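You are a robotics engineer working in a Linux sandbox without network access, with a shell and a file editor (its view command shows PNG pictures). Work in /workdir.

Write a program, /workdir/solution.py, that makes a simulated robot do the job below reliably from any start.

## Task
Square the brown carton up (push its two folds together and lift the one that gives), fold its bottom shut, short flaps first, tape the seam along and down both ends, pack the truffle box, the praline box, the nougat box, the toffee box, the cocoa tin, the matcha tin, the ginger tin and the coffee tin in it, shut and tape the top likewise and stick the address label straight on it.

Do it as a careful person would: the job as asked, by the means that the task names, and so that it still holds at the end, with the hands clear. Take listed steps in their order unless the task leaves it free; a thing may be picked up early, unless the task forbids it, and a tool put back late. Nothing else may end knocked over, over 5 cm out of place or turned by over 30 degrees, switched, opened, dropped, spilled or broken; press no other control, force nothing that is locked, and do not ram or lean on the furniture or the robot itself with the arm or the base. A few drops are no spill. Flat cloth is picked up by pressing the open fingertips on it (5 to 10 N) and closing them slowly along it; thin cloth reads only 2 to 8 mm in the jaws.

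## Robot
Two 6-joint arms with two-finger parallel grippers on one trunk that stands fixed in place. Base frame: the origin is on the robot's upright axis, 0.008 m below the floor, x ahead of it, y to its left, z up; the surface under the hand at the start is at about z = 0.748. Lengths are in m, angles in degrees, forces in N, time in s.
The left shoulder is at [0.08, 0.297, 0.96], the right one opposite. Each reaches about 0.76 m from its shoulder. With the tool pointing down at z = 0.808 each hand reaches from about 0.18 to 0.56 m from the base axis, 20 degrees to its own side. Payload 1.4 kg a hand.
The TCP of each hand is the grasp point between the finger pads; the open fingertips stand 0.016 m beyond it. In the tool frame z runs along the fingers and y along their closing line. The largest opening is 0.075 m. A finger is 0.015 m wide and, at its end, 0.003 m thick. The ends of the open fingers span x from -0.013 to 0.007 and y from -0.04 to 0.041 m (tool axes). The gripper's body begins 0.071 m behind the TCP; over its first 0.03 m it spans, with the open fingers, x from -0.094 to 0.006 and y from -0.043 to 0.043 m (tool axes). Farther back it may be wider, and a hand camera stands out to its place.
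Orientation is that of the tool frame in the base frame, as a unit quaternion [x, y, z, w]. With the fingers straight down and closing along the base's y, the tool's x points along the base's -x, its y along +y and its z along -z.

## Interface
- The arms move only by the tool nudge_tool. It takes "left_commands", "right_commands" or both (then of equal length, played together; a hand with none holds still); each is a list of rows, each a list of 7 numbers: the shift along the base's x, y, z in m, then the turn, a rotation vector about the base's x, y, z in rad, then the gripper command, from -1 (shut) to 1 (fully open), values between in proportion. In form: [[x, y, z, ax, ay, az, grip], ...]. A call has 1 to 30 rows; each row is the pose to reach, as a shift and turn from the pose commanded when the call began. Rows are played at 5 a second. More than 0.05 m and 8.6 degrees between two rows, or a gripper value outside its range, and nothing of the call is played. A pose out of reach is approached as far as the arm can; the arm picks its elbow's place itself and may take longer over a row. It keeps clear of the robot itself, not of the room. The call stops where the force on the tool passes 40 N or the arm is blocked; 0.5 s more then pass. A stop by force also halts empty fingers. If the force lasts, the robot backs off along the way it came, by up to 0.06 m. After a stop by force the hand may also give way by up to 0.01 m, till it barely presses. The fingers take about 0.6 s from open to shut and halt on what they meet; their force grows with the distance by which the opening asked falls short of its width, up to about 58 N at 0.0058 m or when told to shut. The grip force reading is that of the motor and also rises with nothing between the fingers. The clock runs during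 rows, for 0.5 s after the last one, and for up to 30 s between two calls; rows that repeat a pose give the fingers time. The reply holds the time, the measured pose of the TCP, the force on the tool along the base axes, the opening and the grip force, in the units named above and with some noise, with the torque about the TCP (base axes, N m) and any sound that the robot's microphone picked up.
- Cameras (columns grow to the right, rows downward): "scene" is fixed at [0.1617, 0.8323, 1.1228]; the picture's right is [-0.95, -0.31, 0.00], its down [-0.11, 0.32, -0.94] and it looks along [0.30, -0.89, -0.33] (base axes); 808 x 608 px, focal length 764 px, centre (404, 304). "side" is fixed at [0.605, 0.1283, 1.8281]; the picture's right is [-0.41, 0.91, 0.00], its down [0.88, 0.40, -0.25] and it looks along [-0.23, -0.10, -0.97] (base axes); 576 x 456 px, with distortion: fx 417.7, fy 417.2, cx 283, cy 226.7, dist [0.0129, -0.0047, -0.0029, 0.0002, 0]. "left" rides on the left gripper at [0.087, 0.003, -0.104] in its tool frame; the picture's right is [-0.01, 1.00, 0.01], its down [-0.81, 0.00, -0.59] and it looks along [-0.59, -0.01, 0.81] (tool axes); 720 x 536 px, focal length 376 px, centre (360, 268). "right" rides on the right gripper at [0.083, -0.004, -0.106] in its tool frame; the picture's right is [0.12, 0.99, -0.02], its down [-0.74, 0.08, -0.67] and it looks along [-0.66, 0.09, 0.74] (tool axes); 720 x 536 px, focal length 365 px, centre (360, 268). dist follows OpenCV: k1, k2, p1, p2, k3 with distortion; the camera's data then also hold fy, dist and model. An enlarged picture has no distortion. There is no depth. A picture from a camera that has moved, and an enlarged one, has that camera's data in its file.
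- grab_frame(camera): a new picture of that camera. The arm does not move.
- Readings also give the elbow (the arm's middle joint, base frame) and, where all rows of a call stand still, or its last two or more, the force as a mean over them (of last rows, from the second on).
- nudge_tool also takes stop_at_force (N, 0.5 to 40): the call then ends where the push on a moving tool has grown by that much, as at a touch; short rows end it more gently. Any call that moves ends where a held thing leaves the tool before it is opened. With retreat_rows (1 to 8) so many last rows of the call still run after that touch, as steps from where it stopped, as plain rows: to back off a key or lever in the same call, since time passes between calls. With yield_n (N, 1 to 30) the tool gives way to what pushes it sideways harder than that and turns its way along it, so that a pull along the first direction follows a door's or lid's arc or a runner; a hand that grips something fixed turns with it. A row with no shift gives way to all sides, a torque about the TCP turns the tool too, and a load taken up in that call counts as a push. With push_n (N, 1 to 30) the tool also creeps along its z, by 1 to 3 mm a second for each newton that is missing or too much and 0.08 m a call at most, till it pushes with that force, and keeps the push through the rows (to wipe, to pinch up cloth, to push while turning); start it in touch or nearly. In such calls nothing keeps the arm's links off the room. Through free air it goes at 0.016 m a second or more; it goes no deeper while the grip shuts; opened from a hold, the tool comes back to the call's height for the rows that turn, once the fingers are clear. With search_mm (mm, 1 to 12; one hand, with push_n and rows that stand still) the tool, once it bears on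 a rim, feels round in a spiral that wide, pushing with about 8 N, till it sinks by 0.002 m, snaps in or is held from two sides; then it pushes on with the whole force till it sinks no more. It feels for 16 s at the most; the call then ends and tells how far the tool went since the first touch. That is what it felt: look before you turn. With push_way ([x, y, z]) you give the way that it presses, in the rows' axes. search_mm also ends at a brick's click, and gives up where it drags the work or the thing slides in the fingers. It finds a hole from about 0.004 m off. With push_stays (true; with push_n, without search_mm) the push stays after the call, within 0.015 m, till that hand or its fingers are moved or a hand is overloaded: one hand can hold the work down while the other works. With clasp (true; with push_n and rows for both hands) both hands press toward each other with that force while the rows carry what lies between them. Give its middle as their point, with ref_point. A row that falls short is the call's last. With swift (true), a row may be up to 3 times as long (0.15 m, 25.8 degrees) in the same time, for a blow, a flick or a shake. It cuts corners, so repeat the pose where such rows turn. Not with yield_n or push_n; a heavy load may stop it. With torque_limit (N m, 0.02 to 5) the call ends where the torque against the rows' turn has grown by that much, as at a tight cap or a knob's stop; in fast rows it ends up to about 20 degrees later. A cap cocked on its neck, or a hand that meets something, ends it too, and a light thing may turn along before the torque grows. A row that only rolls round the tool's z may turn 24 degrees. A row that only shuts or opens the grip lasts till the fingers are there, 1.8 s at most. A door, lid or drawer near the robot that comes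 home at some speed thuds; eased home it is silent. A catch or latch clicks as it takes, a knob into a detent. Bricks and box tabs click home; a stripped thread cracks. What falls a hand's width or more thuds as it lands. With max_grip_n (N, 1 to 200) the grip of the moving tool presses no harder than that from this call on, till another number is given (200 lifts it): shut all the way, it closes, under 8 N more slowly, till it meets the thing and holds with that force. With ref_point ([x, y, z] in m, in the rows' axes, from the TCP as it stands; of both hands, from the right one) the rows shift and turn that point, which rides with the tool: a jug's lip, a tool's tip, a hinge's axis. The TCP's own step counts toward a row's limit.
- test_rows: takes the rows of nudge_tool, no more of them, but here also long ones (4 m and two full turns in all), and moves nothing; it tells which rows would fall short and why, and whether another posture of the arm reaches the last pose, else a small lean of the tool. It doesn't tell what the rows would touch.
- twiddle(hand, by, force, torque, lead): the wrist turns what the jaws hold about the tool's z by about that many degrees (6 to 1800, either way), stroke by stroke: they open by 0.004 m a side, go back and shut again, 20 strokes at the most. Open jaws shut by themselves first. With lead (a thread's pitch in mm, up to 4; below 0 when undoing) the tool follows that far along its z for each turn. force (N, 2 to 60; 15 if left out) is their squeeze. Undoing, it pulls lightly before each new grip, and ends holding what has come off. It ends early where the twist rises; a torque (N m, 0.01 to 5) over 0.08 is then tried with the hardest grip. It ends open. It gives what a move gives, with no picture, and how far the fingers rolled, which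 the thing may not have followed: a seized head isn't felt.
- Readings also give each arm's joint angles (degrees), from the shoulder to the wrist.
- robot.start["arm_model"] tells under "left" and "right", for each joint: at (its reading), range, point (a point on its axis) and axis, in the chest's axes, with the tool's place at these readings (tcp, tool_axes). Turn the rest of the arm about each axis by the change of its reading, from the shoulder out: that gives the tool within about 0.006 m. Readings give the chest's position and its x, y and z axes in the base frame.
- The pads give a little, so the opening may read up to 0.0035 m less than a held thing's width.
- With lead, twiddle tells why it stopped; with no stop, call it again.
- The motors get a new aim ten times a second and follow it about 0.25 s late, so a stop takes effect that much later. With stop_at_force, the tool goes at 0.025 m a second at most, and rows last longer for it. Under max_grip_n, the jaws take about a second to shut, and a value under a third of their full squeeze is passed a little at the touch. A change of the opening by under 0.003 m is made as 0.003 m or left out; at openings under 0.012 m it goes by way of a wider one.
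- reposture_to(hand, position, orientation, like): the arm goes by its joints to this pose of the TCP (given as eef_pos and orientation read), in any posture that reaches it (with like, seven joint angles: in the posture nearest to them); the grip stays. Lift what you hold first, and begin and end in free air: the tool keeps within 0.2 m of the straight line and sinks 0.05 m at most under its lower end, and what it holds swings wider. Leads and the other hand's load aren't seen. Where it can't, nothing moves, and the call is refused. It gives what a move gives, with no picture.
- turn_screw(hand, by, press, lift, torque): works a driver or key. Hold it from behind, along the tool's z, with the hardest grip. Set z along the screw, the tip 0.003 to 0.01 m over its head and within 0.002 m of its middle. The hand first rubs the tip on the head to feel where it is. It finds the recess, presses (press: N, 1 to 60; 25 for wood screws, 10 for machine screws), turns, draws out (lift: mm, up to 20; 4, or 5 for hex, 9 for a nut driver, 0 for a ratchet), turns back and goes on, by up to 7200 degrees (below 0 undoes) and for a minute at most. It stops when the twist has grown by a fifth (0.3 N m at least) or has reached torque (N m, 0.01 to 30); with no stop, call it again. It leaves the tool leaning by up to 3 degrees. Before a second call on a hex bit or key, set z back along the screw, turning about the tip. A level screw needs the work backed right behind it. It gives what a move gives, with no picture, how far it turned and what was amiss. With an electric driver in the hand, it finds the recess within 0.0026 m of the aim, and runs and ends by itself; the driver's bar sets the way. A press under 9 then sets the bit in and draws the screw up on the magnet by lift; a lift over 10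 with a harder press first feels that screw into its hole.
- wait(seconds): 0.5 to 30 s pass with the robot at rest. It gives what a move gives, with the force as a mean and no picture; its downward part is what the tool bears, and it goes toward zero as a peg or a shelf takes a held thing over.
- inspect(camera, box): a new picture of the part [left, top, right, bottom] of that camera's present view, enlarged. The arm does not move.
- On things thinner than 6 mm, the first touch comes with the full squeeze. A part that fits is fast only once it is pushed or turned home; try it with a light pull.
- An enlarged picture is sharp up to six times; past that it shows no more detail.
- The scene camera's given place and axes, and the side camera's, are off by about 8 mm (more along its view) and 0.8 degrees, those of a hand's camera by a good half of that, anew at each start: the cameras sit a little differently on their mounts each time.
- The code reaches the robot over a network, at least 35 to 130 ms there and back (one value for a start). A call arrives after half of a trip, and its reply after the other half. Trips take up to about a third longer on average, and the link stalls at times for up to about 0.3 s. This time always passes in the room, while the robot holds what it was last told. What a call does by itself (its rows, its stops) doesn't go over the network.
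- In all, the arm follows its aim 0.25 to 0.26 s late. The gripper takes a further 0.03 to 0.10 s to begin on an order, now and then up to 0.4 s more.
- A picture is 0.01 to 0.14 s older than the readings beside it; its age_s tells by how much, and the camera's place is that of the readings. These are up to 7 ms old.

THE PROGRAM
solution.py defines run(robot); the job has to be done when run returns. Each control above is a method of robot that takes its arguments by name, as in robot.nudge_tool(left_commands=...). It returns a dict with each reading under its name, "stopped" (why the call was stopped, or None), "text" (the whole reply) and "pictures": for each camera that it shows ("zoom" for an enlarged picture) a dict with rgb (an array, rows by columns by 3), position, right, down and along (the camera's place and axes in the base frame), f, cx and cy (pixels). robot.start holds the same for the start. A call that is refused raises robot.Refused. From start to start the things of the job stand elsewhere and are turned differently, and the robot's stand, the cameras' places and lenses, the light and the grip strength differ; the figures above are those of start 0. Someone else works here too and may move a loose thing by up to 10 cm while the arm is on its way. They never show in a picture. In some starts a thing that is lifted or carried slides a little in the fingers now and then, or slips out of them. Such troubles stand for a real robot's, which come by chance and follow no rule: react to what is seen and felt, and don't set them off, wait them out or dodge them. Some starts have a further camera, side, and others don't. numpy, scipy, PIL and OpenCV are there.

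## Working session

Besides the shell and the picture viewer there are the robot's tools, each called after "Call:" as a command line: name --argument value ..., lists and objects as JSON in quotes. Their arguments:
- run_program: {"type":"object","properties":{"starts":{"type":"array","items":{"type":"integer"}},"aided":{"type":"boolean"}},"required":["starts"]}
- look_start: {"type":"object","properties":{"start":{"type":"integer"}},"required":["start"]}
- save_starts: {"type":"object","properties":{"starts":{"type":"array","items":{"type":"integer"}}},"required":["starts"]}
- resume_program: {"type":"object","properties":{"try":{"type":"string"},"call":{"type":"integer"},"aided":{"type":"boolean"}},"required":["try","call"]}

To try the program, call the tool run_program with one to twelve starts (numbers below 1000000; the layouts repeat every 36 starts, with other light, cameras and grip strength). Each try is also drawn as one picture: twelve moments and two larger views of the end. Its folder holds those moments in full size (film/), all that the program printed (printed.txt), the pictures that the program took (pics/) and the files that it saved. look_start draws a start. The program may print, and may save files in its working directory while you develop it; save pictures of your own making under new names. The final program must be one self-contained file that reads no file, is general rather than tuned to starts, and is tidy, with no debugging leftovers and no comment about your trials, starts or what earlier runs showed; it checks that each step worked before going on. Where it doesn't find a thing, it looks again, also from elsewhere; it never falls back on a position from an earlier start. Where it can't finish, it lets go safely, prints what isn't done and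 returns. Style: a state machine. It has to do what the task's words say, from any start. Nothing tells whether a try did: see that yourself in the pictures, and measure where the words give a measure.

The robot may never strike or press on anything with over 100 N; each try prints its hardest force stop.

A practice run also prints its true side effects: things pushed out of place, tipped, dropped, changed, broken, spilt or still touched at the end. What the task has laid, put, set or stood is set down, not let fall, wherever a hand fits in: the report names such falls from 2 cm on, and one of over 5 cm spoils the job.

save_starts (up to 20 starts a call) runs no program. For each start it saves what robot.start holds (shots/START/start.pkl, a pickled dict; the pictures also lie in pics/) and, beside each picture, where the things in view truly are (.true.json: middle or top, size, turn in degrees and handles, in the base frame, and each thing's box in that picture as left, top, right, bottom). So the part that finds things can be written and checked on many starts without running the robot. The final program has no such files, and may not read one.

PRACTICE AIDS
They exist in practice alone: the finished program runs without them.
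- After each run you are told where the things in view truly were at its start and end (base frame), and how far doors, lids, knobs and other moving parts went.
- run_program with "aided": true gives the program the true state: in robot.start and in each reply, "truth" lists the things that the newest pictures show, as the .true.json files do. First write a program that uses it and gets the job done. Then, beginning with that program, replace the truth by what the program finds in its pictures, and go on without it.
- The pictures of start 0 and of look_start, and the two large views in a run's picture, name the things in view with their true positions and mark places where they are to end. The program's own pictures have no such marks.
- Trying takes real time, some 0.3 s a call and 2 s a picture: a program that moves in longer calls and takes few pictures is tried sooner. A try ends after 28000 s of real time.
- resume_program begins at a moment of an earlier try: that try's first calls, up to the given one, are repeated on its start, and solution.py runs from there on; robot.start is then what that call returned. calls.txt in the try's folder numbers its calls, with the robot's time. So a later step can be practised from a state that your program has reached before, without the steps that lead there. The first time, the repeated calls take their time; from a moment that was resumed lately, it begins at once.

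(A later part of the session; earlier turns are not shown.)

```bash
cd /workdir && cat src/5_carton.py src/6_plans.py
```

```text
# ---------------------------------------------------------------- the carton

LONG, SHORT, WALL, FLAP, BOARD, SLOT = .23, .16, .101, .08, .0035, .0043
ENDS, SIDES = ('right', 'left'), ('front', 'back')


class Carton:
    """The carton. Its frame lies amid the hinges of the open end, z out of that end, x toward the right wall."""

    def __init__(self, pose=Pose(), corner=90, closed=False, folds=None):
        self.pose, self.corner, self.closed = pose, corner, closed
        self.folds = dict.fromkeys(ENDS + SIDES, 0) | (folds or {})
        self.depth = WALL + (BOARD if closed else FLAP)

    def changed(self, pose=None, corner=None, **folds):
        return Carton(pose or self.pose, corner or self.corner, self.closed, self.folds | folds)

    def placed(self, foot, yaw, lying=False):
        """On the table with the middle of its walls over a point: open end up, or lying on its front wall."""
        if not lying:
            return self.changed(flat(foot + Z * self.depth, yaw))
        R = rot(Z, yaw) @ rot(X, 90)
        return self.changed(Pose(foot + Z * (BOARD + SHORT / 2 * sin(self.corner)) + R[:, 2] * WALL / 2, R))

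    def facing(self, yaw):
        """The same standing carton, with its walls named so that its frame is turned about this far."""
        if abs(wrap(self.pose.yaw - yaw)) < 90:
            return self
        return self.changed(self.pose @ flat((0, 0, 0), 180), **dict(zip(ENDS[::-1] + SIDES[::-1], self.folds.values())))

    @property
    def lying(self):
        return self.pose.R[2, 2] < .7

    @property
    def middle(self):
        return self.pose @ vec(0, 0, -WALL / 2)

    @property
    def foot(self):
        return vec(*self.middle[:2], self.points()[:, 2].min())

    def points(self):
        """Points all over the room that it takes."""
        u, v, w = np.mgrid[-.5:.5:8j, -.5:.5:6j, -self.depth:FLAP * cos(min(self.folds.values())):8j].reshape(3, -1)
        return self.pose @ np.column_stack([u * (LONG + 2 * BOARD) + v * SHORT * cos(self.corner),
                                            v * (SHORT * sin(self.corner) + 2 * BOARD), w])

    def hinge(self, side):
        """Frame on the middle of a flap's hinge, x out of the wall, and half the hinge's length."""
        across, sign = heading(self.corner), 1 if side in ('right', 'back') else -1
        if side in SIDES:
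            return self.pose @ flat(sign * across * SHORT / 2, sign * 90), LONG / 2
        return self.pose @ flat(vec(sign * LONG / 2, 0, -BOARD), self.corner - sign * 90), SHORT / 2

    def flap(self, side, fold):
        """Frame on the middle of the hinge: z toward the flap's free edge, x out of its outer face."""
        return self.hinge(side)[0] @ Pose(R=rot(Y, -fold))

    def blocks(self, without=()):
        blocks = []
        for side, fold in self.folds.items():
            hinge, half = self.hinge(side)
            blocks.append(Block(hinge @ Pose((BOARD / 2, 0, -self.depth / 2)), (BOARD / 2, half, self.depth / 2)))
            if side not in without:
                blocks.append(Block(self.flap(side, fold) @ Pose((BOARD / 2, 0, FLAP / 2)), (BOARD / 2, half, FLAP / 2)))
        return blocks

    def solids(self):
        solids = []
        for side, fold in self.folds.items():
            hinge, half = self.hinge(side)
            height, sheet = WALL - 2 * BOARD * (side in ENDS), oblong(0, BOARD, SLOT - half, half - SLOT)
            far = hinge @ Pose((0, 0, -height), rot(X, 180) @ rot(Y, -90 * self.closed))
            solids += [Solid(hinge, oblong(0, BOARD, -half, half), -height, 0, BROWN),
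                       Solid(hinge @ Pose(R=rot(Y, -fold)), sheet, 0, FLAP, BROWN, fold < 75),
                       Solid(far, sheet, 0, FLAP, BROWN, not self.closed)]
        return solids


# ---------------------------------------------------------------- choosing how a hand does a step

def attitudes(step, steepest=90):
    """Tool axes that point down or lean up to so far, with every roll."""
    return np.array([rot(heading(toward), lean) @ DOWN @ rot(Z, roll) for lean in range(0, steepest + 1, step)
                     for toward in np.linspace(0, 360, max(1, round(360 / step * sin(lean))), endpoint=False)
                     for roll in range(0, 360, step)])


DOWN = frame(-Z, -X)
ATTITUDES = attitudes(15)
PAD = vec(-.003, 0, .006)
FINGER_TIP = np.array([(x, y, .016) for x in (-.013, .007) for y in (-.0023, .0023)])


def touch(point, R, way, force=0):
    """The shut fingertips bear on a point, with the corner or edge that is foremost along a way."""
    ahead = FINGER_TIP @ (way @ R)
    at = FINGER_TIP[ahead > ahead.max() - 1e-4].mean(0)
    return Aim(tip_at(point, R, at), way * force, None, at)


def ease(gap):
    """1 for a gap that is ample, 0 for one that is too tight."""
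    return np.minimum(gap / .015 + .3, 1)


class Step:
    """One hand's way through a step. Its merit is 1 at best, and 0 or less where it can't be done."""

    def __init__(self, merit=-1., arm=None, aims=(), hand=None):
        self.merit, self.arm, self.aims, self.hand = merit, arm, aims, hand

    @cached_property
    def swept(self):
        """Centres and radii of all the room that the arm needs on the way."""
        centres, radii = self.arm.balls(np.array([self.arm.solve(aim.pose)[0] for aim in self.aims]), self.hand)
        return centres.reshape(1, -1, 3), np.tile(radii, len(centres))


class Plan:
    """All the ways (a cost and aims each) in which a hand could do a step, in a frame that is placed later."""

    def __init__(self, ways, opening=0, near=(), load=None):
        costs, self.ways = zip(*ways)
        self.P, self.R = (np.array([[getattr(aim.pose, part) for aim in way] for way in self.ways]) for part in 'pR')
        self.hand = hand_balls(opening)
        room = np.ones(len(costs))
        for block in near:
            centres = self.P[:, :, None] + self.hand[:, :3] @ self.R.swapaxes(2, 3)
            room = np.minimum(room, ease((block.distance(centres) - self.hand[:, 3])[..., 8:].min((1, 2))))
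        self.kept = np.flatnonzero(room > 0)
        self.P, self.R, self.room, self.worth = (k[self.kept] for k in (self.P, self.R, room, np.exp(-np.array(costs))))
        self.hand = self.hand if load is None else np.vstack([self.hand, load])

    def best(self, arm, frames, blocks, other=None, least=0.):
        """The best way for an arm, with the plan's frame in one place or in one for each aim."""
        frames = frames if isinstance(frames, list) else [frames] * self.P.shape[1]
        p, R = np.array([f.p for f in frames]), np.array([f.R for f in frames])
        Q, margin = arm.chain.solve_all(((R @ self.P[..., None])[..., 0] + p).reshape(-1, 3), (R @ self.R).reshape(-1, 3, 3))
        Q, bound = Q.reshape(-1, len(frames), 6), np.minimum(margin.reshape(-1, len(frames)).min(1) / 16, self.room)
        order, space, chosen = np.argsort(-bound * self.worth), Space(arm.chain, self.hand, blocks, other), None
        for start in range(0, len(order), 12):
            some = order[start:start + 12]
            if bound[some[0]] * self.worth[some[0]] <= least:
                break
            merits = np.minimum(bound[some], ease(space.gaps(Q[some].reshape(-1, 6)).reshape(len(some), -1).min(1))) * self.worth[some]
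            if merits.max() > least:
                least, chosen = float(merits.max()), self.ways[self.kept[some[merits.argmax()]]]
        return Step(least, arm, [aim.within(f) for aim, f in zip(chosen, frames)], self.hand) if chosen else Step()


def finest(steps):
    return max(steps, key=lambda step: step.merit)


def pick_best(choices, merit, enough=1.):
    """Of (worth, choice) pairs, the choice for which worth times merit(choice, least) is most, or None."""
    best, chosen = 0, None
    for worth, choice in sorted(choices, key=lambda pair: -pair[0]):
        if worth * enough <= best * 1.05:
            break
        value = worth * min(merit(choice, best / worth), enough)
        if value > best:
            best, chosen = value, choice
    return chosen


# ---------------------------------------------------------------- the ways of each step

OPENING = ((9, 18), (18, 15), (30, 9), (45, 6), (60, 4), (75, 3), (90, 2.5))
BENDING = (90, 100, 110, 120, 130, 138)


@cache
def squaring_plan(side, off, start):
    """The frame lies on the table under the left fold, x toward the right one.

    The aims: over the table, beside the fold, at it, through the corner angles of OPENING, then those of BENDING.
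    The left fingertips bear on the lower board of their fold, the right fingers' flank on the upper board of theirs.
    """
    angles = [start] + [max(a, start) for a, _ in OPENING]

    def way(turn, tilt):
        def tip(x, z, lean, force, down=0):
            return touch(vec(x, off, z), rot(X, tilt) @ rot(Y, -side * lean) @ frame(-Z, turn * Y), -Z).exerting((side * force, 0, -down))

        forces = np.interp(angles, *zip(*OPENING))
        if side > 0:
            opening = [tip(-BOARD * sin(a), .001, np.interp(a, (30, 75), (24, 34)), force, force / 6) for a, force in zip(angles, forces)]
            bending = [tip(-.007, .05, 40, 0)] + [tip(-.006, .05, 58, a / 35) for a in BENDING]
        else:
            opening = [tip(LONG + .001 + SHORT * cos(a) + BOARD * sin(a), max(SHORT * sin(a) - .004 - a / 9000, .003), 7, force)
                       for a, force in zip(angles, forces)]
            bending = [tip(LONG + (.007 - .05 * cos(a)) / sin(a) + .14 * cos(a), .14 * sin(a), 24, a / 35) for a in (90, *BENDING)]
        beside = opening[0].exerting() + -X * side * .016
        return [beside + Z * .02, beside, *opening, *bending]

    return Plan((abs(tilt) / 25, way(turn, tilt)) for turn in (1, -1) for tilt in range(-30, 31, 10))


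@cache
def sliding_plan(side, corner, lying):
    """The frame lies on the table under the carton's middle: the fingertips bear on one end of it, low if it lies."""
    carton = (Carton(corner=corner) if lying else Carton(closed=True, folds=SHUT)).placed(vec(0, 0, 0), 0, lying)
    end, inward = X * (-side * (LONG / 2 + BOARD) - cos(corner) * SHORT / 2), X * side
    if lying:
        touches = [(abs(tilt) / 40 + lean / 200, touch(end + Z * .0045, rot(X, tilt) @ rot(Y, -side * lean) @ frame(-Z, turn * Y), -Z))
                   for turn, tilt, lean in product((1, -1), range(-30, 31, 10), range(25, 66, 10))]
    else:
        touches = [(cost, touch(end + Z * .07, R, inward)) for cost, R in clasping(side)]
    return Plan(((cost, [aim + (Z * .02 - inward * .025), aim + inward * -.015, aim + inward * .004] + [aim.exerting(inward * 5)] * 5)
                 for cost, aim in touches), 0, carton.blocks())


def clasping(side):
    """Costs and tool axes with which one corner of the fingertips bears on an end wall."""
    return [(.4 - min(abs(R[0, 0]), .3) - .1 * R[0, 2] * side, R) for R in ATTITUDES if R[0, 2] * side > .3]


@cache
def pinch_plan(side, corner, leads):
    """In the carton's frame: the jaws come over a flap's free edge, then hold it, bent outward by each of the leads."""
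    carton = Carton(corner=corner)
    hinge, half = carton.hinge(side)

    def way(turn, slant, off, share):
        poses = [hinge @ Pose((BOARD / 2, off, .057), rot(Y, lead * share) @ rot(X, slant) @ frame(-Z, turn * Y)) for lead in leads]
        return [Aim(pose) for pose in [poses[0].back(.05 / cos(slant) ** .5), *poses]]

    ways = ((abs(slant) / 400 + abs(off) * 3 + abs(share - 1) / 5, way(turn, slant, off, share)) for turn, slant, off, share in product(
        (1, -1), range(-60, 61, 12), np.linspace(-.4, .4, 5) * half, (.5, 1, 1.4) if any(leads) else (1,)))
    return Plan(ways, .04, carton.blocks([side]) + [Block(hinge @ Pose((BOARD / 2, 0, .03)), (0, half, .03))])


@cache
def edge_plan(side, start=0):
    """In the carton's frame: the fingertips lie across a flap's free edge and press it down along its arc."""
    carton = Carton(folds=dict.fromkeys(ENDS, 95 * (side in SIDES)) | {'front': 45 * (side == 'back')})
    hinge, half = carton.hinge(side)
    force, lowest = (8, -.045) if side in ENDS else (10, .003)
    arc = [(rot(Y, -a) @ vec(BOARD * min(.5 + a / 60, 1), 0, FLAP) + X * .008 * (a / 52) ** 2, np.interp(a, (20, 50), (force, 4)))
           for a in [start] + [a for a in (6, 13, 22, 32, 42, 52) if a > start + 4]]
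    points = [(arc[0][0] + Z * .014, 0), *arc, *((vec(-.056, 0, z), 4) for z in np.linspace(.03, lowest, 5 if side in ENDS else 3))]
    ways = ((abs(lean) / 300 + abs(off) * 2 + abs(skew) / 120,
             [Aim(tip_at(p + Y * off, rot(Z, skew) @ rot(X, lean) @ frame(-Z, X)), -Z * f).within(hinge) for p, f in points])
            for lean, skew, off in product(range(-40, 41, 10), range(-30, 31, 15), np.linspace(-.5, .5, 5) * half))
    return Plan(ways, 0, carton.blocks([side] + ['front'] * (side == 'back')))


@cache
def squeeze_plan(side):
    """In the carton's frame: the open jaws come down astride an end wall and its bent flap, and close on both."""
    carton = Carton(folds=dict.fromkeys(ENDS, 70))
    points = ((-.012, .05, 0), (-.012, 0, 3), (-.012, -.03, 3), (-.003, -.03, 0))

    def way(turn, lean, tilt, off):
        R = rot(X, lean) @ rot(Y, tilt) @ frame(-Z, turn * Y)
        return [Aim(tip_at(vec(x, off, z), R), -Z * f).within(carton.hinge(side)[0]) for x, z, f in points]

    return Plan(((abs(k[1]) / 200 + abs(k[2]) / 70 + abs(k[3]) * 2, way(*k)) for k in product(
        (1, -1), range(-40, 41, 10), (-10, 0, 10), (-.04, -.02, 0, .02, .04))), Arm.FULL, carton.blocks([side]))


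@cache
def shutting_plan():
    """In the carton's frame: the open hand comes down astride the seam's left end and holds both long flaps shut."""
    def way(lean):
        R = rot(Y, lean) @ DOWN
        return [touch(vec(-.08, 0, BOARD + z), R, -Z).exerting(-Z * force, opening) for z, force, opening in (
            (.075, 0, .075), (.04, 2, .075), (.02, 6, .075), (.01, 8, .06), (0, 10, .05), (0, 14, .05))]

    return Plan(((abs(lean + 10) / 200, way(lean)) for lean in range(-50, 31, 10)), Arm.FULL, Carton(folds=SHUT).blocks(SIDES))


SHUT = dict.fromkeys(ENDS + SIDES, 90)
STEADY = ((-.04, .06), (0, .06), (.04, .06))


@cache
def dab_plan(*points):
    """In the carton's frame: the shut fingertips come down on one of these points of its top."""
    return Plan(((.7 * (1 + R[2, 2]) + abs(R[2, 0]) * .2, [touch(vec(*p, BOARD), R, -Z)]) for p in points for R in attitudes(15, 60)),
                0, Carton(folds=SHUT).blocks())


def gun_grip(reverse):
    """The tool on the gun's handle; reversed, its camera is on the side of the roll."""
    return Pose((-.045 if reverse else -.065, -.0175, .026), frame(sin(20) * X - cos(20) * Z, X if reverse else -X))


@cache
def gun_plan(reverse):
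    return Plan([(0, [Aim(gun_grip(reverse) + Z * .06), Aim(gun_grip(reverse))])], .045)


@cache
def nudging_plan(far):
    """In the gun's frame: the fingertips come down behind the roll and push it ahead."""
    return Plan((1 + R[2, 2] + abs(R[0, 0]) / 4, [touch(vec(x, .016, z), R, X) for x, z in ((-.035, .08), (-.035, .03), (far - .018, .03))])
                for R in attitudes(15, 30) if R[0, 2] > .1 and abs(R[0, 0]) < .5)


def rolling(grip, x, z, pitch, force=(0, 0, 0)):
    """In the carton's frame: the gun's roller on the line of the seam, the gun pitched about it."""
    R = rot(Y, pitch + 90) @ rot(X, 90)
    return Aim(tip_at(vec(x, 0, z), R, Gun.ROLLER) @ grip, force, None, grip.inv() @ Gun.ROLLER)


AT_WALL, ON_TOP = LONG / 2 + BOARD + Gun.ROLLER_RADIUS, BOARD + Gun.ROLLER_RADIUS
TAPING = ((AT_WALL + .03, -.053, 10), (AT_WALL, -.053, 10), (AT_WALL, .01, 10), (.06, ON_TOP, 0), (0, ON_TOP, -10),
          (-.05, ON_TOP, -25), (-.1, ON_TOP, -52), (-AT_WALL, .005, -55), (-AT_WALL, -.073, -55), (-AT_WALL - .03, -.073, -34))


@cache
def taping_plan(first=0):
    grip = gun_grip(True)
    return Plan([(0, [rolling(grip, *k) for k in TAPING[first:]])], .02, load=Gun('').balls(grip.inv()))


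PIVOT = vec(0, -.0575, -.0225)


@cache
def pivot_plan(side):
    """The frame lies amid the two fingertips that hold the carton by its end walls."""
    wall = -X * side * (LONG / 2 + BOARD)
    return Plan(((cost, [touch(wall, R, X * side)] * 7) for cost, R in clasping(side)), 0, [Block(Pose(), (LONG / 2 + BOARD, .2, .2))])


def good_grip(tilt, short=0.):
    """The tool on a good, tilted about the jaws' closing line. Tilted far, it takes the rim, to keep its camera off the table."""
    below = np.interp(tilt, (20, 30, 45, 53, 57, 59), (.007, .011, .011, .005, -.001, -.005))
    return tip_at(vec(-short, 0, Good.HEIGHT - below), rot(Y, -tilt) @ DOWN, PAD)


@cache
def picking_plan(square, tilt, short=0., askew=False):
    """In a good's frame: from above to the grip. A box is taken by its faces, unless that may be askew."""
    grip = good_grip(tilt, short)
    yaws = range(0, 360, 90 if square and not askew else 10)
    return Plan(((square * abs(wrap(yaw, 90)) / 25, [Aim(pose).within(flat((0, 0, 0), yaw)) for pose in (grip.back(.02) + Z * .035, grip)])
                 for yaw in yaws), .066)


@cache
def packing_plan(tilt, x, y, z, square):
    """In the carton's frame: a good goes down between the flaps to its place."""
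    def way(yaw, cant, entry):
        grip = flat((0, 0, 0), yaw) @ good_grip(tilt)
        above, there = Pose((x / 2, y / 2 + entry / 1200, FLAP + .02), rot(X, entry)), Pose((x, y, z + .025 * abs(sin(cant))), rot(X, cant))
        return [Aim(above.toward(there, s) @ grip) for s in (0, .25, .5, .75, 1)]

    yaws = (0, 180) if square else (-20, -10, 0, 10, 20, 160, 170, 180, 190, 200)
    return Plan(((abs(cant) / 30 + abs(entry) / 200 + abs(wrap(yaw, 180)) / 100, way(yaw, cant, entry))
                 for yaw, cant, entry in product(yaws, (-10, -5, 0, 5, 10), range(-30, 31, 10))), .056, Carton(closed=True).blocks())


def label_grip(skew, dip, turn):
    """The tool on the label's free end, in the label's frame."""
    return tip_at(vec(-.038, 0, 0), frame(heading(skew) * cos(dip) - Z * sin(dip), turn * heading(skew + 90)))


@cache
def label_plan(*how):
    grip = label_grip(*how)
    return Plan([(0, [Aim(grip + -heading(how[0] / 2) * .04), Aim(grip), Aim(grip + vec(-.045, 0, .05))])], .02)
```

```bash
cd /workdir && cat src/7_cell.py
```

```text
# ---------------------------------------------------------------- knowing where things are

TABLE_ABOUT = .745


def check(condition, trouble):
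    if not condition:
        raise Trouble(trouble)


def spread(Q, first, count):
    """So many postures that differ most from each other, in a short order."""
    chosen = [first]
    for _ in range(count):
        chosen.append(Q[np.min([np.linalg.norm((Q - q) * (1, 1, 1, 1, 1.3, .6), axis=1) for q in chosen], 0).argmax()])
    order = [chosen.pop(0)]
    while chosen:
        order.append(chosen.pop(int(np.argmin([np.abs(q - order[-1]).max() for q in chosen]))))
    return order[1:]


def raised(arm, yaw, lean=0, out=.27, z=1.):
    """A pose well above the table, at a bearing from the arm's base."""
    return Pose(vec(*arm.chain.base[:2], z) + heading(yaw) * out, rot(Z, yaw) @ rot(Y, -lean) @ DOWN)


class Cell(Rig):
    """The robot, with what it has seen of the things around it."""

    def __init__(self, robot):
        super().__init__(robot, robot.start['arm_model'])
        self.goods, self.gun, self.feeder, self.card = all_goods(), Gun('tape gun'), Feeder('label feeder'), Card('card')
        self.table, self.carton, self.likely, self.scene_error = None, None, [], np.zeros(6)
        self.mounts = {arm: View(robot.start['pictures'][arm.name], [], arm).mount for arm in self.arms}

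    def loose(self):
        """The things that stand on the table and may be put elsewhere."""
        things = [good for good in self.goods if not good.packed] + [self.gun]
        return [thing for thing in things if thing.pose and thing not in (self.left.held, self.right.held)]

    def fixed(self):
        return [block for thing in (self.table, self.feeder, self.card) if thing.pose for block in thing.blocks()]

    def blocks(self, *without):
        return self.fixed() + [block for thing in self.loose() + [self.carton] if thing not in without for block in thing.blocks()]

    def look(self, arm=None):
        """A new picture from a hand's camera, or from the scene camera."""
        camera = arm.name if arm else 'scene'
        view = View(self.call('grab_frame', camera=camera)['pictures'][camera], self.arms, arm)
        if not arm:
            view.pose = view.given @ twist(self.scene_error)
        return view

    def viewpoints(self, arm, target, distances, blocks, steep=.5):
        """Postures in which the hand's camera sees a point over its fingers."""
        mount = self.mounts[arm]
        sight = mount.R @ unit(vec(0, -.25, 1))
        R = ATTITUDES[(ATTITUDES @ sight)[:, 2] < -steep]
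        P = np.vstack([target - R @ (mount.p + sight * distance) for distance in distances])
        Q, margin = arm.chain.solve_all(P, np.tile(R, (len(distances), 1, 1)))
        Q = Q[margin > 10]
        Q = Q[self.space(arm, blocks, Arm.FULL, False).gaps(Q) > .018] if len(Q) else Q
        check(len(Q), f'the {arm.name} hand finds no place to look from')
        return Q

    def overview(self):
        """Pictures of the whole table."""
        views, low = [], [Block(Pose((.6, 0, TABLE_ABOUT)), (.45, .9, .11))]
        for how in [(yaw, 0, .3, 1.) for yaw in (35, 0, -35)] + [(yaw, 15, .32, 1.08) for yaw in (-30, -5, 25)]:
            self.travel({arm: raised(arm, *how) for arm in self.arms}, low, Arm.FULL)
            views += [self.look(arm) for arm in self.arms]
        return views + [self.look()], low

    def calibrate(self):
        """Find the flat carton, look at it from many postures and work out the errors of arms and cameras from that."""
        views, low = self.overview()
        brown, sheet = votes(views, BROWN, TABLE_ABOUT), oblong(-1, 1, -1, 1) * (LONG + SHORT, WALL + 2 * FLAP) / 2
        place, yaw, score = seek([(brown, filled(sheet * .95), 1), (brown, border(sheet * 1.12), -.5)], range(-150, -29, 3))
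        check(score > .5, 'the flat carton is not in sight')
        low += [Block(Pose((place[0] + .37, 0, .9)), (.2, .6, .17)), Block(Pose((.5, 0, 1)), (.5, .015, .5))]
        tours = [spread(self.viewpoints(arm, place + vec(0, arm.side * .06, TABLE_ABOUT), (.26, .31, .36), low, .55), arm.q, 8)
                 for arm in self.arms]
        for postures in zip(*tours):
            self.travel({arm: arm.chain.pose(q) for arm, q in zip(self.arms, postures)}, low[:2])
            views += [self.look(arm) for arm in self.arms]

        def cameras(x):
            errors = dict(zip(self.arms, x[4:34].reshape(2, -1)))
            return [v.arm.camera(v.read_q, v.mount, errors[v.arm]) if v.arm else v.given @ twist(x[34:]) for v in views]

        flat_carton, doubt = Carton(corner=2), np.r_[np.radians([1, .7, .7, 2, 2, 3]), np.repeat([.007, .004, .007], 3)]
        fit = Fit(lambda x: flat_carton.placed(x[:3], x[3], True).solids(), np.r_[place[:2], TABLE_ABOUT, yaw, np.zeros(36)],
                  np.r_[.03, .03, .015, 5, doubt, doubt, .006, .006, [.012] * 4], views, (45, 30, 18, 10, 6, 4, 3), 16, cameras)
        check(fit.share > .5, 'the pictures of the flat carton do not agree')
        for arm, errors in zip(self.arms, fit.x[4:34].reshape(2, -1)):
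            arm.calibrate(errors)
        for view, pose in zip(views, cameras(fit.x)):
            view.pose = pose
        self.scene_error, self.carton = fit.x[34:], flat_carton.placed(fit.x[:3], fit.x[3], True)
        self.table = Table(views, fit.x[2])
        return views

    def find(self, thing, views):
        allowed = self.table.inside(CELLS) > -.03
        for other in self.loose():
            if other is not thing and isinstance(thing, Good):
                allowed &= np.min([block.distance(CELLS + Z * (self.table.z + .02)) for block in other.blocks()], 0) > .012
        return thing.find(views, self.table.z, allowed)

    def search(self, thing, arm, around):
        """Look for a thing from several sides."""
        views = []
        for q in spread(self.viewpoints(arm, around, (.32, .4), self.blocks()), arm.q, 4):
            self.move(arm, arm.chain.pose(q), Arm.FULL)
            views += [self.look(arm)] + [self.look()] * (not views)
            if len(views) > 2 and self.find(thing, views):
                return
        raise Trouble(f'the {thing.name} is not to be found')

    def confirm(self, thing, arm):
        """Measure a thing from the hand that is about to take it. Returns how it lies against where it was thought to."""
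        thought = thing.pose
        if not thing.refine([self.look(arm)], thought):
            self.search(thing, arm, thought.p)
            raise Moved(f'the {thing.name} was not where it had been')
        if norm(thing.pose.p - thought.p) > .015 or angle(thing.pose.R, thought.R) > 12:
            raise Moved(f'the {thing.name} has shifted')
        return thing.pose @ thought.inv()

    def fit_carton(self, views, guess):
        """The carton near a guess, and the share of its edges that the pictures bear out."""
        def carton(x):
            return guess.changed(None, x[4], **dict(zip(guess.folds, x[5:]))).placed(x[:3], x[3], guess.lying)

        fit = Fit(lambda x: carton(x).solids(), [*guess.middle[:2], self.table.z, guess.pose.yaw, guess.corner, *guess.folds.values()],
                  [.02, .02, .002, 8, .01 if guess.closed else 12, 6, 6, 6, 6], views, (36, 24, 16, 10, 6, 4, 3))
        return fit.share, carton(fit.x)

    def seek_carton(self, views):
        """Guesses of the carton anywhere on the table, standing or lying."""
        carton, guesses = self.carton, []
        for lying, corner in ((False, 90), (True, 90)) if carton.closed else ((False, 75), (True, 75), (True, 35), (True, 3)):
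            model = carton.changed(None, corner).placed(vec(0, 0, 0), 0, lying)
            high = model.points().max(0)
            brown, outline = votes(views, BROWN, self.table.z + high[2] * .6), oblong(-1, 1, -1, 1) * high[:2]
            for yaws in np.arange(-180, 0, 6).reshape(3, -1):
                place, yaw, _ = seek([(brown, filled(outline * .85), 1), (brown, border(outline * 1.2), -.5)], yaws,
                                     self.table.inside(CELLS) > 0)
                guesses.append(model.placed(place + Z * self.table.z, carton.pose.yaw + wrap(yaw - carton.pose.yaw, 180), lying))
        return guesses

    def see_carton(self, *others):
        """Look at the carton from both sides and measure it, beginning at the thought state and at other likely ones."""
        target, arms = self.carton.points().mean(0), [arm for arm in self.arms if not arm.held]
        blocks = self.blocks() + [Block(Pose((.5, np.clip(target[1], -.08, .08), 1)), (.5, .03, .5))]
        for outward in (-5, 20):
            goals = {}
            for arm in arms:
                Q, usual = self.viewpoints(arm, target, (.36, .42), blocks), arm.solve(raised(arm, arm.side * outward, 20, .3, 1.1))[0]
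                goals[arm] = arm.chain.pose(Q[np.linalg.norm((Q - usual) * (2, 1, 1, 1, 1, .5), axis=1).argmin()])
            self.travel(goals, self.blocks(), Arm.FULL)
            views = [self.look(arm) for arm in arms] + [self.look()]
            fits = [self.fit_carton(views, guess) for guess in (self.carton, *others)]
            if max(share for share, _ in fits) < .55:
                fits += [self.fit_carton(views, guess) for guess in self.seek_carton(views)]
            share, carton = max(fits, key=lambda fit: fit[0])
            if share > .42:
                self.carton = carton
                return carton
        raise Trouble('the carton is not to be made out')

    def confirm_carton(self):
        """With the hands where they are, make sure that the carton has stayed in its place."""
        views = [self.look(arm) for arm in self.arms if not arm.held] + [self.look()]
        share, carton = self.fit_carton(views, self.carton)
        if share < .3 or np.abs(carton.points() - self.carton.points())[:, :2].max() > .014:
            raise Moved('the carton has shifted')

    def move(self, arm, pose, opening=None, swept=None):
        """Bring one hand to a pose. The other one makes way if it is idle."""
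        other, goals = self.other(arm), {arm: pose}
        swept = swept or arm.balls(arm.solve(pose)[0], arm.hand(opening))
        if not other.busy and gap_between(swept, other.balls())[0] < .02:
            goals[other] = raised(other, other.side * 35)
        self.travel(goals, self.blocks(), {arm: opening})

    def approach(self, *steps, opening=None):
        """Bring hands to where their steps begin."""
        if len(steps) == 1:
            self.move(steps[0].arm, steps[0].aims[0].pose, opening, steps[0].swept)
        else:
            self.travel({step.arm: step.aims[0].pose for step in steps}, self.blocks(), opening)
        self.settle(*(step.arm for step in steps))
```

```bash
cd /workdir && cat src/8_moving.py
```

```text
# ---------------------------------------------------------------- moving things about

NOWHERE = np.zeros((0, 4))


def gap_to(points, radii, blocks):
    return min((block.distance(points) - radii).min() for block in blocks)


def zone_of(*parts, wider=0.):
    """Balls (x, y, z, radius) for the room that cartons and steps take."""
    return np.vstack([np.column_stack([part.swept[0][0], part.swept[1] - .02]) if isinstance(part, Step)
                      else np.pad(part.points(), ((0, 0), (0, 1)), constant_values=.008 + wider) for part in parts])


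def between(a, b, share, lift=0.):
    """The carton part of the way from one rest to another, with its lowest edge so high over the table."""
    yaw, roll = a.pose.yaw + wrap(b.pose.yaw - a.pose.yaw) * share, 90 * (a.lying + (int(b.lying) - a.lying) * share)
    carton = a.changed(tip_at(a.middle + (b.middle - a.middle) * share, rot(Z, yaw) @ rot(X, roll), vec(0, 0, -WALL / 2)))
    return a.changed(carton.pose + Z * (a.foot[2] + lift - carton.foot[2]))


class Mover(Cell):
    """Takes, carries and puts down the goods, the gun and the carton."""

    def __init__(self, robot):
        super().__init__(robot)
        self.gun_home, self.gun_turned, self.places, self.reserved = None, False, [], NOWHERE

    def grid(self, xs, ys, step=.02):
        points = np.array([(x, y, self.table.z) for x in np.arange(*xs, step) for y in np.arange(*ys, step)])
        return points[self.table.inside(points) > 0]

    def surroundings(self):
        """What the carton and the hands have to keep clear of; the goods can be put aside."""
        return self.fixed() + (self.gun.blocks() if self.gun_turned and not self.right.held else [])

    def room_for(self, carton):
        points = carton.points()
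        return min((self.table.inside(points).min() + .035) / .04, gap_to(points, 0, self.surroundings()[1:] + ROBOT) / .025, 1)

    def in_the_way(self, zone):
        return [thing for thing in self.loose() if gap_to(zone[:, :3], zone[:, 3], thing.blocks()) < .008]

    def by_distance(self, things):
        return sorted(things, key=lambda thing: norm(thing.pose.p - self.left.chain.base))

    def make_room(self, zone):
        """Put aside whatever stands in a zone. Tells whether there was any."""
        things = self.in_the_way(zone)
        for thing in self.by_distance(things):
            if thing is self.gun:
                self.turn_gun(zone)
            else:
                self.shift_good(thing, zone)
        return bool(things)

    def grasp(self, thing, step, opening, force):
        arm = step.arm
        self.approach(step, opening=opening)
        slip = self.confirm(thing, arm)
        above, there = (aim.within(slip) for aim in step.aims)
        self.go({arm: [above, there]}, speed=.07, hold=1)
        self.settle(arm, tries=2)
        check(norm(arm.lag()) < .007, f'the hand does not get down to the {thing.name}')
        self.jaws(arm, 0, hold=5, max_grip_n=force)
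        check(thing.WIDTHS[0] < arm.width < thing.WIDTHS[1], f'the {thing.name} is not in the jaws')
        arm.held, arm.grip = thing, thing.pose.inv() @ there.pose

    def lift(self, arm):
        self.back_off({arm: Z * .04 - arm.aim.pose.R[:, 2] * .015}, .06)
        check(arm.width > arm.held.WIDTHS[0], f'the {arm.held.name} slipped from the jaws')

    def lower(self, step):
        """Bring what a hand holds down along a step, until it rests."""
        arm = step.arm
        self.approach(step)
        self.go({arm: [*step.aims[1:-1], step.aims[-1] + Z * .007]}, speed=.08, hold=1)
        self.settle(arm, tries=2)
        self.go({arm: step.aims[-1].exerting(-Z * (arm.held.WEIGHT + .8))}, speed=.03, hold=1)

    def release(self, arm, opening):
        thing, pose = arm.held, arm.pose @ arm.grip.inv()
        thing.pose, arm.held = flat((*pose.p[:2], self.table.z), pose.yaw), None
        self.go({arm: arm.aim.exerting(opening=opening)}, hold=3)

    def put_down(self, step, opening):
        self.lower(step)
        self.release(step.arm, opening)
        self.go({step.arm: step.aims[0]})

    # the goods

    def picking(self, good, tilt, short=0., askew=False, least=0.):
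        return picking_plan(isinstance(good, Box), tilt, short, askew).best(self.left, good.pose, self.blocks(good), None, least)

    def take_good(self, good, step):
        askew = isinstance(good, Box) and abs(wrap(bearing(step.aims[1].pose.R[:, 1]) - good.pose.yaw, 90)) > 5
        self.grasp(good, step, Arm.FULL if askew else .064, 10)

    def shift_good(self, good, zone=NOWHERE):
        """Put a good where it is handy and out of the way. One that the hand barely reaches is first drawn nearer."""
        grips = [(1 - tilt / 100 - short * 15, (tilt, short)) for tilt in (0, 15, 30, 40, 48, 53, 57, 59) for short in (0, .007, .013)]
        grip, arm = pick_best(grips, lambda grip, least: self.picking(good, *grip, True, least).merit), self.left
        check(grip, f'the hand cannot get at the {good.name}')
        self.take_good(good, self.picking(good, *grip, True))
        if grip[0] > 50 or grip[1] > .01:
            self.go({arm: arm.aim + unit((arm.chain.base - good.pose.p) * (1, 1, 0)) * .06}, speed=.04, hold=1)
            self.release(arm, Arm.FULL)
            self.back_off({arm: Z * .05})
        else:
            self.lift(arm)
            self.set_good_aside(zone)

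    def set_good_aside(self, zone=NOWHERE):
        arm, blocks, spots = self.left, self.blocks(), self.grid((.2, .66), (-.1, .75), .015)
        far = np.linalg.norm((spots - arm.chain.base)[:, :2], axis=1)
        free = np.min([block.distance(spots + Z * .02) for block in blocks[1:] + ROBOT], 0)
        worth = np.min([(free - .036) / .03, (self.table.inside(spots) - .035) / .02, (self.clearance(zone)(spots) - .044) / .02], 0)
        worth = np.clip(worth, 0, 1) * (1 - (np.abs(far - .35) / .14) ** 2) * np.clip((self.clearance(self.reserved)(spots) - .03) / .025, .4, 1)
        plan = Plan([(0, [Aim(flat((0, 0, z), yaw) @ arm.grip) for z in (.05, 0)]) for yaw in range(0, 360, 15)], .064)
        spot = pick_best(zip(worth, spots), lambda spot, least: plan.best(arm, Pose(spot), blocks, None, least).merit)
        check(spot is not None, f'there is no room to put the {arm.held.name} aside')
        self.put_down(plan.best(arm, Pose(spot), blocks), min(arm.width + .018, Arm.FULL))

    def clearance(self, zone):
        """A function that tells how far points on the table are from the low part of a zone."""
        free, origin = np.ones(CELLS.shape[:2], np.uint8), CELLS[0, 0, :2]
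        for x, y, _, radius in (zone[zone[:, 2] - zone[:, 3] < self.table.z + .08] - (*origin, 0, 0)) / CELL:
            cv2.circle(free, (round(y), round(x)), round(radius), 0, -1)
        far = cv2.distanceTransform(free, cv2.DIST_L2, 5) * CELL
        return lambda points: far[tuple(np.moveaxis(np.clip((points[..., :2] - origin) / CELL + .5, 0, vec(*far.shape) - 1).astype(int), -1, 0))]

    # the tape gun

    def gun_step(self, pose, reverse, cartons=()):
        return gun_plan(reverse).best(self.right, pose, self.blocks(self.gun) + [block for carton in cartons for block in carton.blocks()])

    def take_gun(self, reverse):
        step = self.gun_step(self.gun.pose, reverse)
        check(step.merit > 0, 'the hand cannot get at the tape gun')
        self.grasp(self.gun, step, .045, 200)
        self.gun_home = self.gun_home or self.gun.pose
        self.lift(self.right)

    def nudge_gun(self):
        """Push the gun ahead until the hand has room at its handle."""
        arm, gun = self.right, self.gun
        far = next((far for far in (.02, .03, .04, .05, .06, .08) if self.gun_step(gun.pose @ Pose(X * (far - .008)), False).merit > .3), None)
        step = nudging_plan(far).best(arm, gun.pose, self.blocks(gun)) if far else Step()
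        check(step.merit > 0, 'the hand cannot get at the tape gun')
        self.approach(step, opening=0)
        slip = self.confirm(gun, arm)
        self.gun_home = self.gun_home or gun.pose
        _, behind, ahead = (aim.within(slip) for aim in step.aims)
        self.go({arm: [behind, ahead.exerting(gun.pose.R[:, 0] * 2)]}, speed=.04, hold=1)
        self.settle(arm, tolerance=.004, tries=1)
        gun.pose = gun.pose @ Pose(X * far)
        self.back_off({arm: Z * .06 - gun.pose.R[:, 0] * .02})
        if not gun.refine([self.look(arm)], gun.pose):
            self.search(gun, arm, gun.pose.p)

    def gun_spot(self, zone, grips):
        """A free place for the gun in which the hand reaches it with these grips."""
        blocks, gun, choices = self.blocks(self.gun)[1:] + ROBOT, self.gun, []
        handles, needed, wanted = self.grid((.16, .6), (-.8, .1), .015), self.clearance(zone), self.clearance(self.reserved)
        for yaw in range(-180, 180, 8):
            R = rot(Z, yaw)
            places = handles - R @ vec(-.03, 0, 0)
            reach = np.min([self.right.chain.solve_all(places + R @ grip.p + Z * z, np.tile(R @ grip.R, (len(places), 1, 1)))[1]
                            for grip in map(gun_grip, grips) for z in (0, .06)], 0)
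            places, reach = places[reach > 4], reach[reach > 4]
            centres = places[:, None] + gun.BALLS[:, :3] @ R.T
            free = np.min([(block.distance(centres) - gun.BALLS[:, 3]).min(1) for block in blocks], 0)
            worth = np.min([np.minimum(reach / 16, 1), (free - .004) / .02, (self.table.inside(centres[:, :15]).min(1) - .01) / .03,
                            ((needed(centres) - gun.BALLS[:, 3]).min(1) - .012) / .025], 0)
            worth *= np.clip((wanted(centres) - gun.BALLS[:, 3]).min(1) / .025, .3, 1)
            worth *= 1 - np.linalg.norm(places - gun.pose.p, axis=1) * .4 - (places[:, 1] + .8) * .4
            choices += [(w, Pose(place, R)) for w, place in zip(worth, places) if w > 0]
        return pick_best(choices, lambda pose, _: min(self.gun_step(pose, reverse, self.places).merit for reverse in grips))

    def turn_gun(self, zone=NOWHERE):
        """Lay the gun where it can be taken either way round, or at least out of the way."""
        turned = self.gun_spot(zone, (False, True))
        spot = turned or self.gun_spot(zone, (False,))
        check(spot, 'there is no room to lay the tape gun')
        if self.gun_step(self.gun.pose, False).merit < .1:
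            self.nudge_gun()
        self.take_gun(False)
        self.lay_gun(spot)
        self.gun_turned = bool(turned)

    def home_for_gun(self, carton):
        """The gun's own place, or one close by that the hand has more room at, and its merit with the carton here."""
        blocks, column = self.fixed() + carton.blocks(), [Block(flat(carton.foot, carton.pose.yaw), (LONG / 2, SHORT / 2, 1))]

        def merit(pose, least=0.):
            balls = self.gun.balls(pose)
            room = min(gap_to(balls[:, :3], balls[:, 3], column) / .04, gap_to(balls[:, :3], balls[:, 3], blocks[1:]) / .01)
            return min(room, gun_plan(False).best(self.right, pose, blocks, None, least).merit) if room > least else 0

        pose = pick_best([(1 - norm((x, y)) * 20 - abs(turn) / 50, self.gun_home @ flat((x, y, 0), turn)) for x, y, turn in product(
            (-.01, 0, .01, .02, .03), (-.01, 0, .01), (-16, -8, 0, 8, 16))], merit, .6)
        return pose, merit(pose) if pose else 0

    def lay_gun(self, pose):
        arm = self.right
        self.put_down(Step(1, arm, [Aim(pose @ arm.grip + Z * z) for z in (.045, 0)], arm.hand()), .045)

    # the carton

    def carrying(self, carton, goal, least=0.):
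        """The best pinch of a flap by which the carton gets to a goal, and the carton on that way."""
        leads = (20, 20, 20, 20, 16, 10, 0) if carton.lying else (0,) * 5
        shares = np.linspace(0, 1, len(leads))
        stages = [between(carton, goal, share, .008 * carton.lying * (0 < share < 1)) for share in shares]
        blocks, frames = self.surroundings(), [stage.pose for stage in stages[:1] + stages]
        room = min(min(gap_to(stage.points(), 0, blocks[1:] + ROBOT) for stage in stages[1:]) / .015, 1)
        if room <= least:
            return Step(), stages
        step = finest(pinch_plan(side, round(carton.corner), leads).best(arm, frames, blocks, None, least)
                      for arm in self.arms for side in (('back',) if carton.lying else SIDES + ENDS * carton.closed)
                      if abs(carton.folds[side]) < 25)
        step.merit = min(step.merit, room)
        return step, stages

    def goal_toward(self, carton, target):
        """Where to stand the carton next: at the target if one carry gets it there, else as near as can be."""
        choices = [(1 - abs(wrap(yaw - carton.pose.yaw)) / 900, (target.foot, yaw)) for yaw in (target.pose.yaw, target.pose.yaw + 180)]
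        choices += [(.45 - norm(foot - target.foot) - abs(wrap(yaw - target.pose.yaw, 180)) / 500, (foot, yaw))
                    for foot in self.grid((.28, .58), (-.2, .2), .04) for yaw in carton.pose.yaw + np.arange(-60, 61, 20)]

        def merit(choice, least):
            goal = carton.placed(*choice)
            room = self.room_for(goal)
            return room if room <= least else min(room, self.carrying(carton, goal, least)[0].merit)

        choice = pick_best(choices, merit, .7)
        return choice and carton.placed(*choice)

    def fit_for_standing(self, carton, target, least=0.):
        """How well a lying carton can be stood up, at best right at the target."""
        goals = ((1, target.foot, target.pose.yaw), (.7, carton.foot + carton.pose.R[:, 2] * .03, carton.pose.yaw))
        return max(worth * self.carrying(carton, carton.placed(foot, yaw), least)[0].merit for worth, foot, yaw in goals)

    def sliding(self, start, goal, least=0.):
        frames = [flat(carton.foot, carton.pose.yaw) for carton in (between(start, goal, share) for share in (0, 0, 0, 0, .25, .5, .75, 1))]
        blocks = self.table.blocks(.011) + self.surroundings()[1:]
        return [sliding_plan(arm.side, round(start.corner), start.lying).best(arm, frames, blocks, None, least) for arm in self.arms]

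    def sliding_goal(self, start, fitness):
        """The nearest place that is fit, to which both hands can slide the carton."""
        def merit(choice, least):
            goal = start.placed(*choice, start.lying)
            value = self.room_for(goal)
            if value > least:
                value = min(value, fitness(goal, least))
            return min(value, *(step.merit * 1.5 for step in self.sliding(start, goal, least / 1.5))) if value > least else value

        choice = pick_best([(1 - norm(foot - start.foot) * 2 - abs(turn) / 150, (foot, start.pose.yaw + turn))
                            for foot in self.grid((.34, .56), (-.16, .2), .03) for turn in (-30, -15, 0, 15)], merit, .6)
        check(choice, 'there is no room to slide the carton to')
        return start.placed(*choice, start.lying)

    def next_rest(self, carton, target):
        """Where the carton goes next on its way to a target, and the steps and stages of that move."""
        if carton.lying and self.fit_for_standing(carton, target) < .4:
            goal = self.sliding_goal(carton, lambda goal, least: self.fit_for_standing(goal, target, least))
            return goal, self.sliding(carton, goal), [between(carton, goal, share) for share in (.3, .6, 1)]
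        goal = self.goal_toward(carton, target)
        check(goal, 'the hands cannot carry the carton from where it is')
        step, stages = self.carrying(carton, goal)
        return goal, [step], stages[1:]

    def slide(self, goal):
        """Take the carton between both hands and slide it over the table."""
        steps = self.sliding(self.carton, goal)
        self.approach(*steps, opening=0)
        self.confirm_carton()
        self.carton, self.likely = goal, [self.carton]
        self.go({step.arm: step.aims[1:4] for step in steps}, speed=.04, hold=1)
        self.go({step.arm: step.aims[4:] for step in steps}, speed=.05, spin=15, hold=1)
        self.back_off({arm: -goal.pose.R[:, 0] * arm.side * .025 + Z * .01 for arm in self.arms})

    def pinch(self, *steps):
        self.approach(*steps, opening=.045)
        self.confirm_carton()
        self.go({step.arm: step.aims[1] for step in steps}, speed=.06, hold=1)
        self.settle(*(step.arm for step in steps), tolerance=.003)
        for step in steps:
            self.jaws(step.arm, 0, hold=4, max_grip_n=200)
            check(step.arm.width < .008, 'the flap is not in the jaws')

    def unpinch(self, *arms):
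        self.go({arm: arm.aim.exerting(opening=.035) for arm in arms}, hold=3)
        self.back_off({arm: Z * .02 - arm.aim.pose.R[:, 2] * .025 for arm in arms}, .06)

    def carry_toward(self, target):
        """Take the carton by a flap and stand it at the target, or else bring it nearer to that."""
        goal, steps, stages = self.next_rest(self.carton, target)
        self.make_room(zone_of(*steps, *stages))
        if goal.lying:
            return self.slide(goal)
        step, = steps
        self.pinch(step)
        self.carton, self.likely = goal.facing(target.pose.yaw), [self.carton]
        stopped = self.go({step.arm: step.aims[2:]}, speed=.07, spin=20, hold=2)
        self.settle(step.arm, tolerance=.004, tries=1)
        self.unpinch(step.arm)
        check(not stopped, f'the carton was not carried all the way: {stopped}')
```

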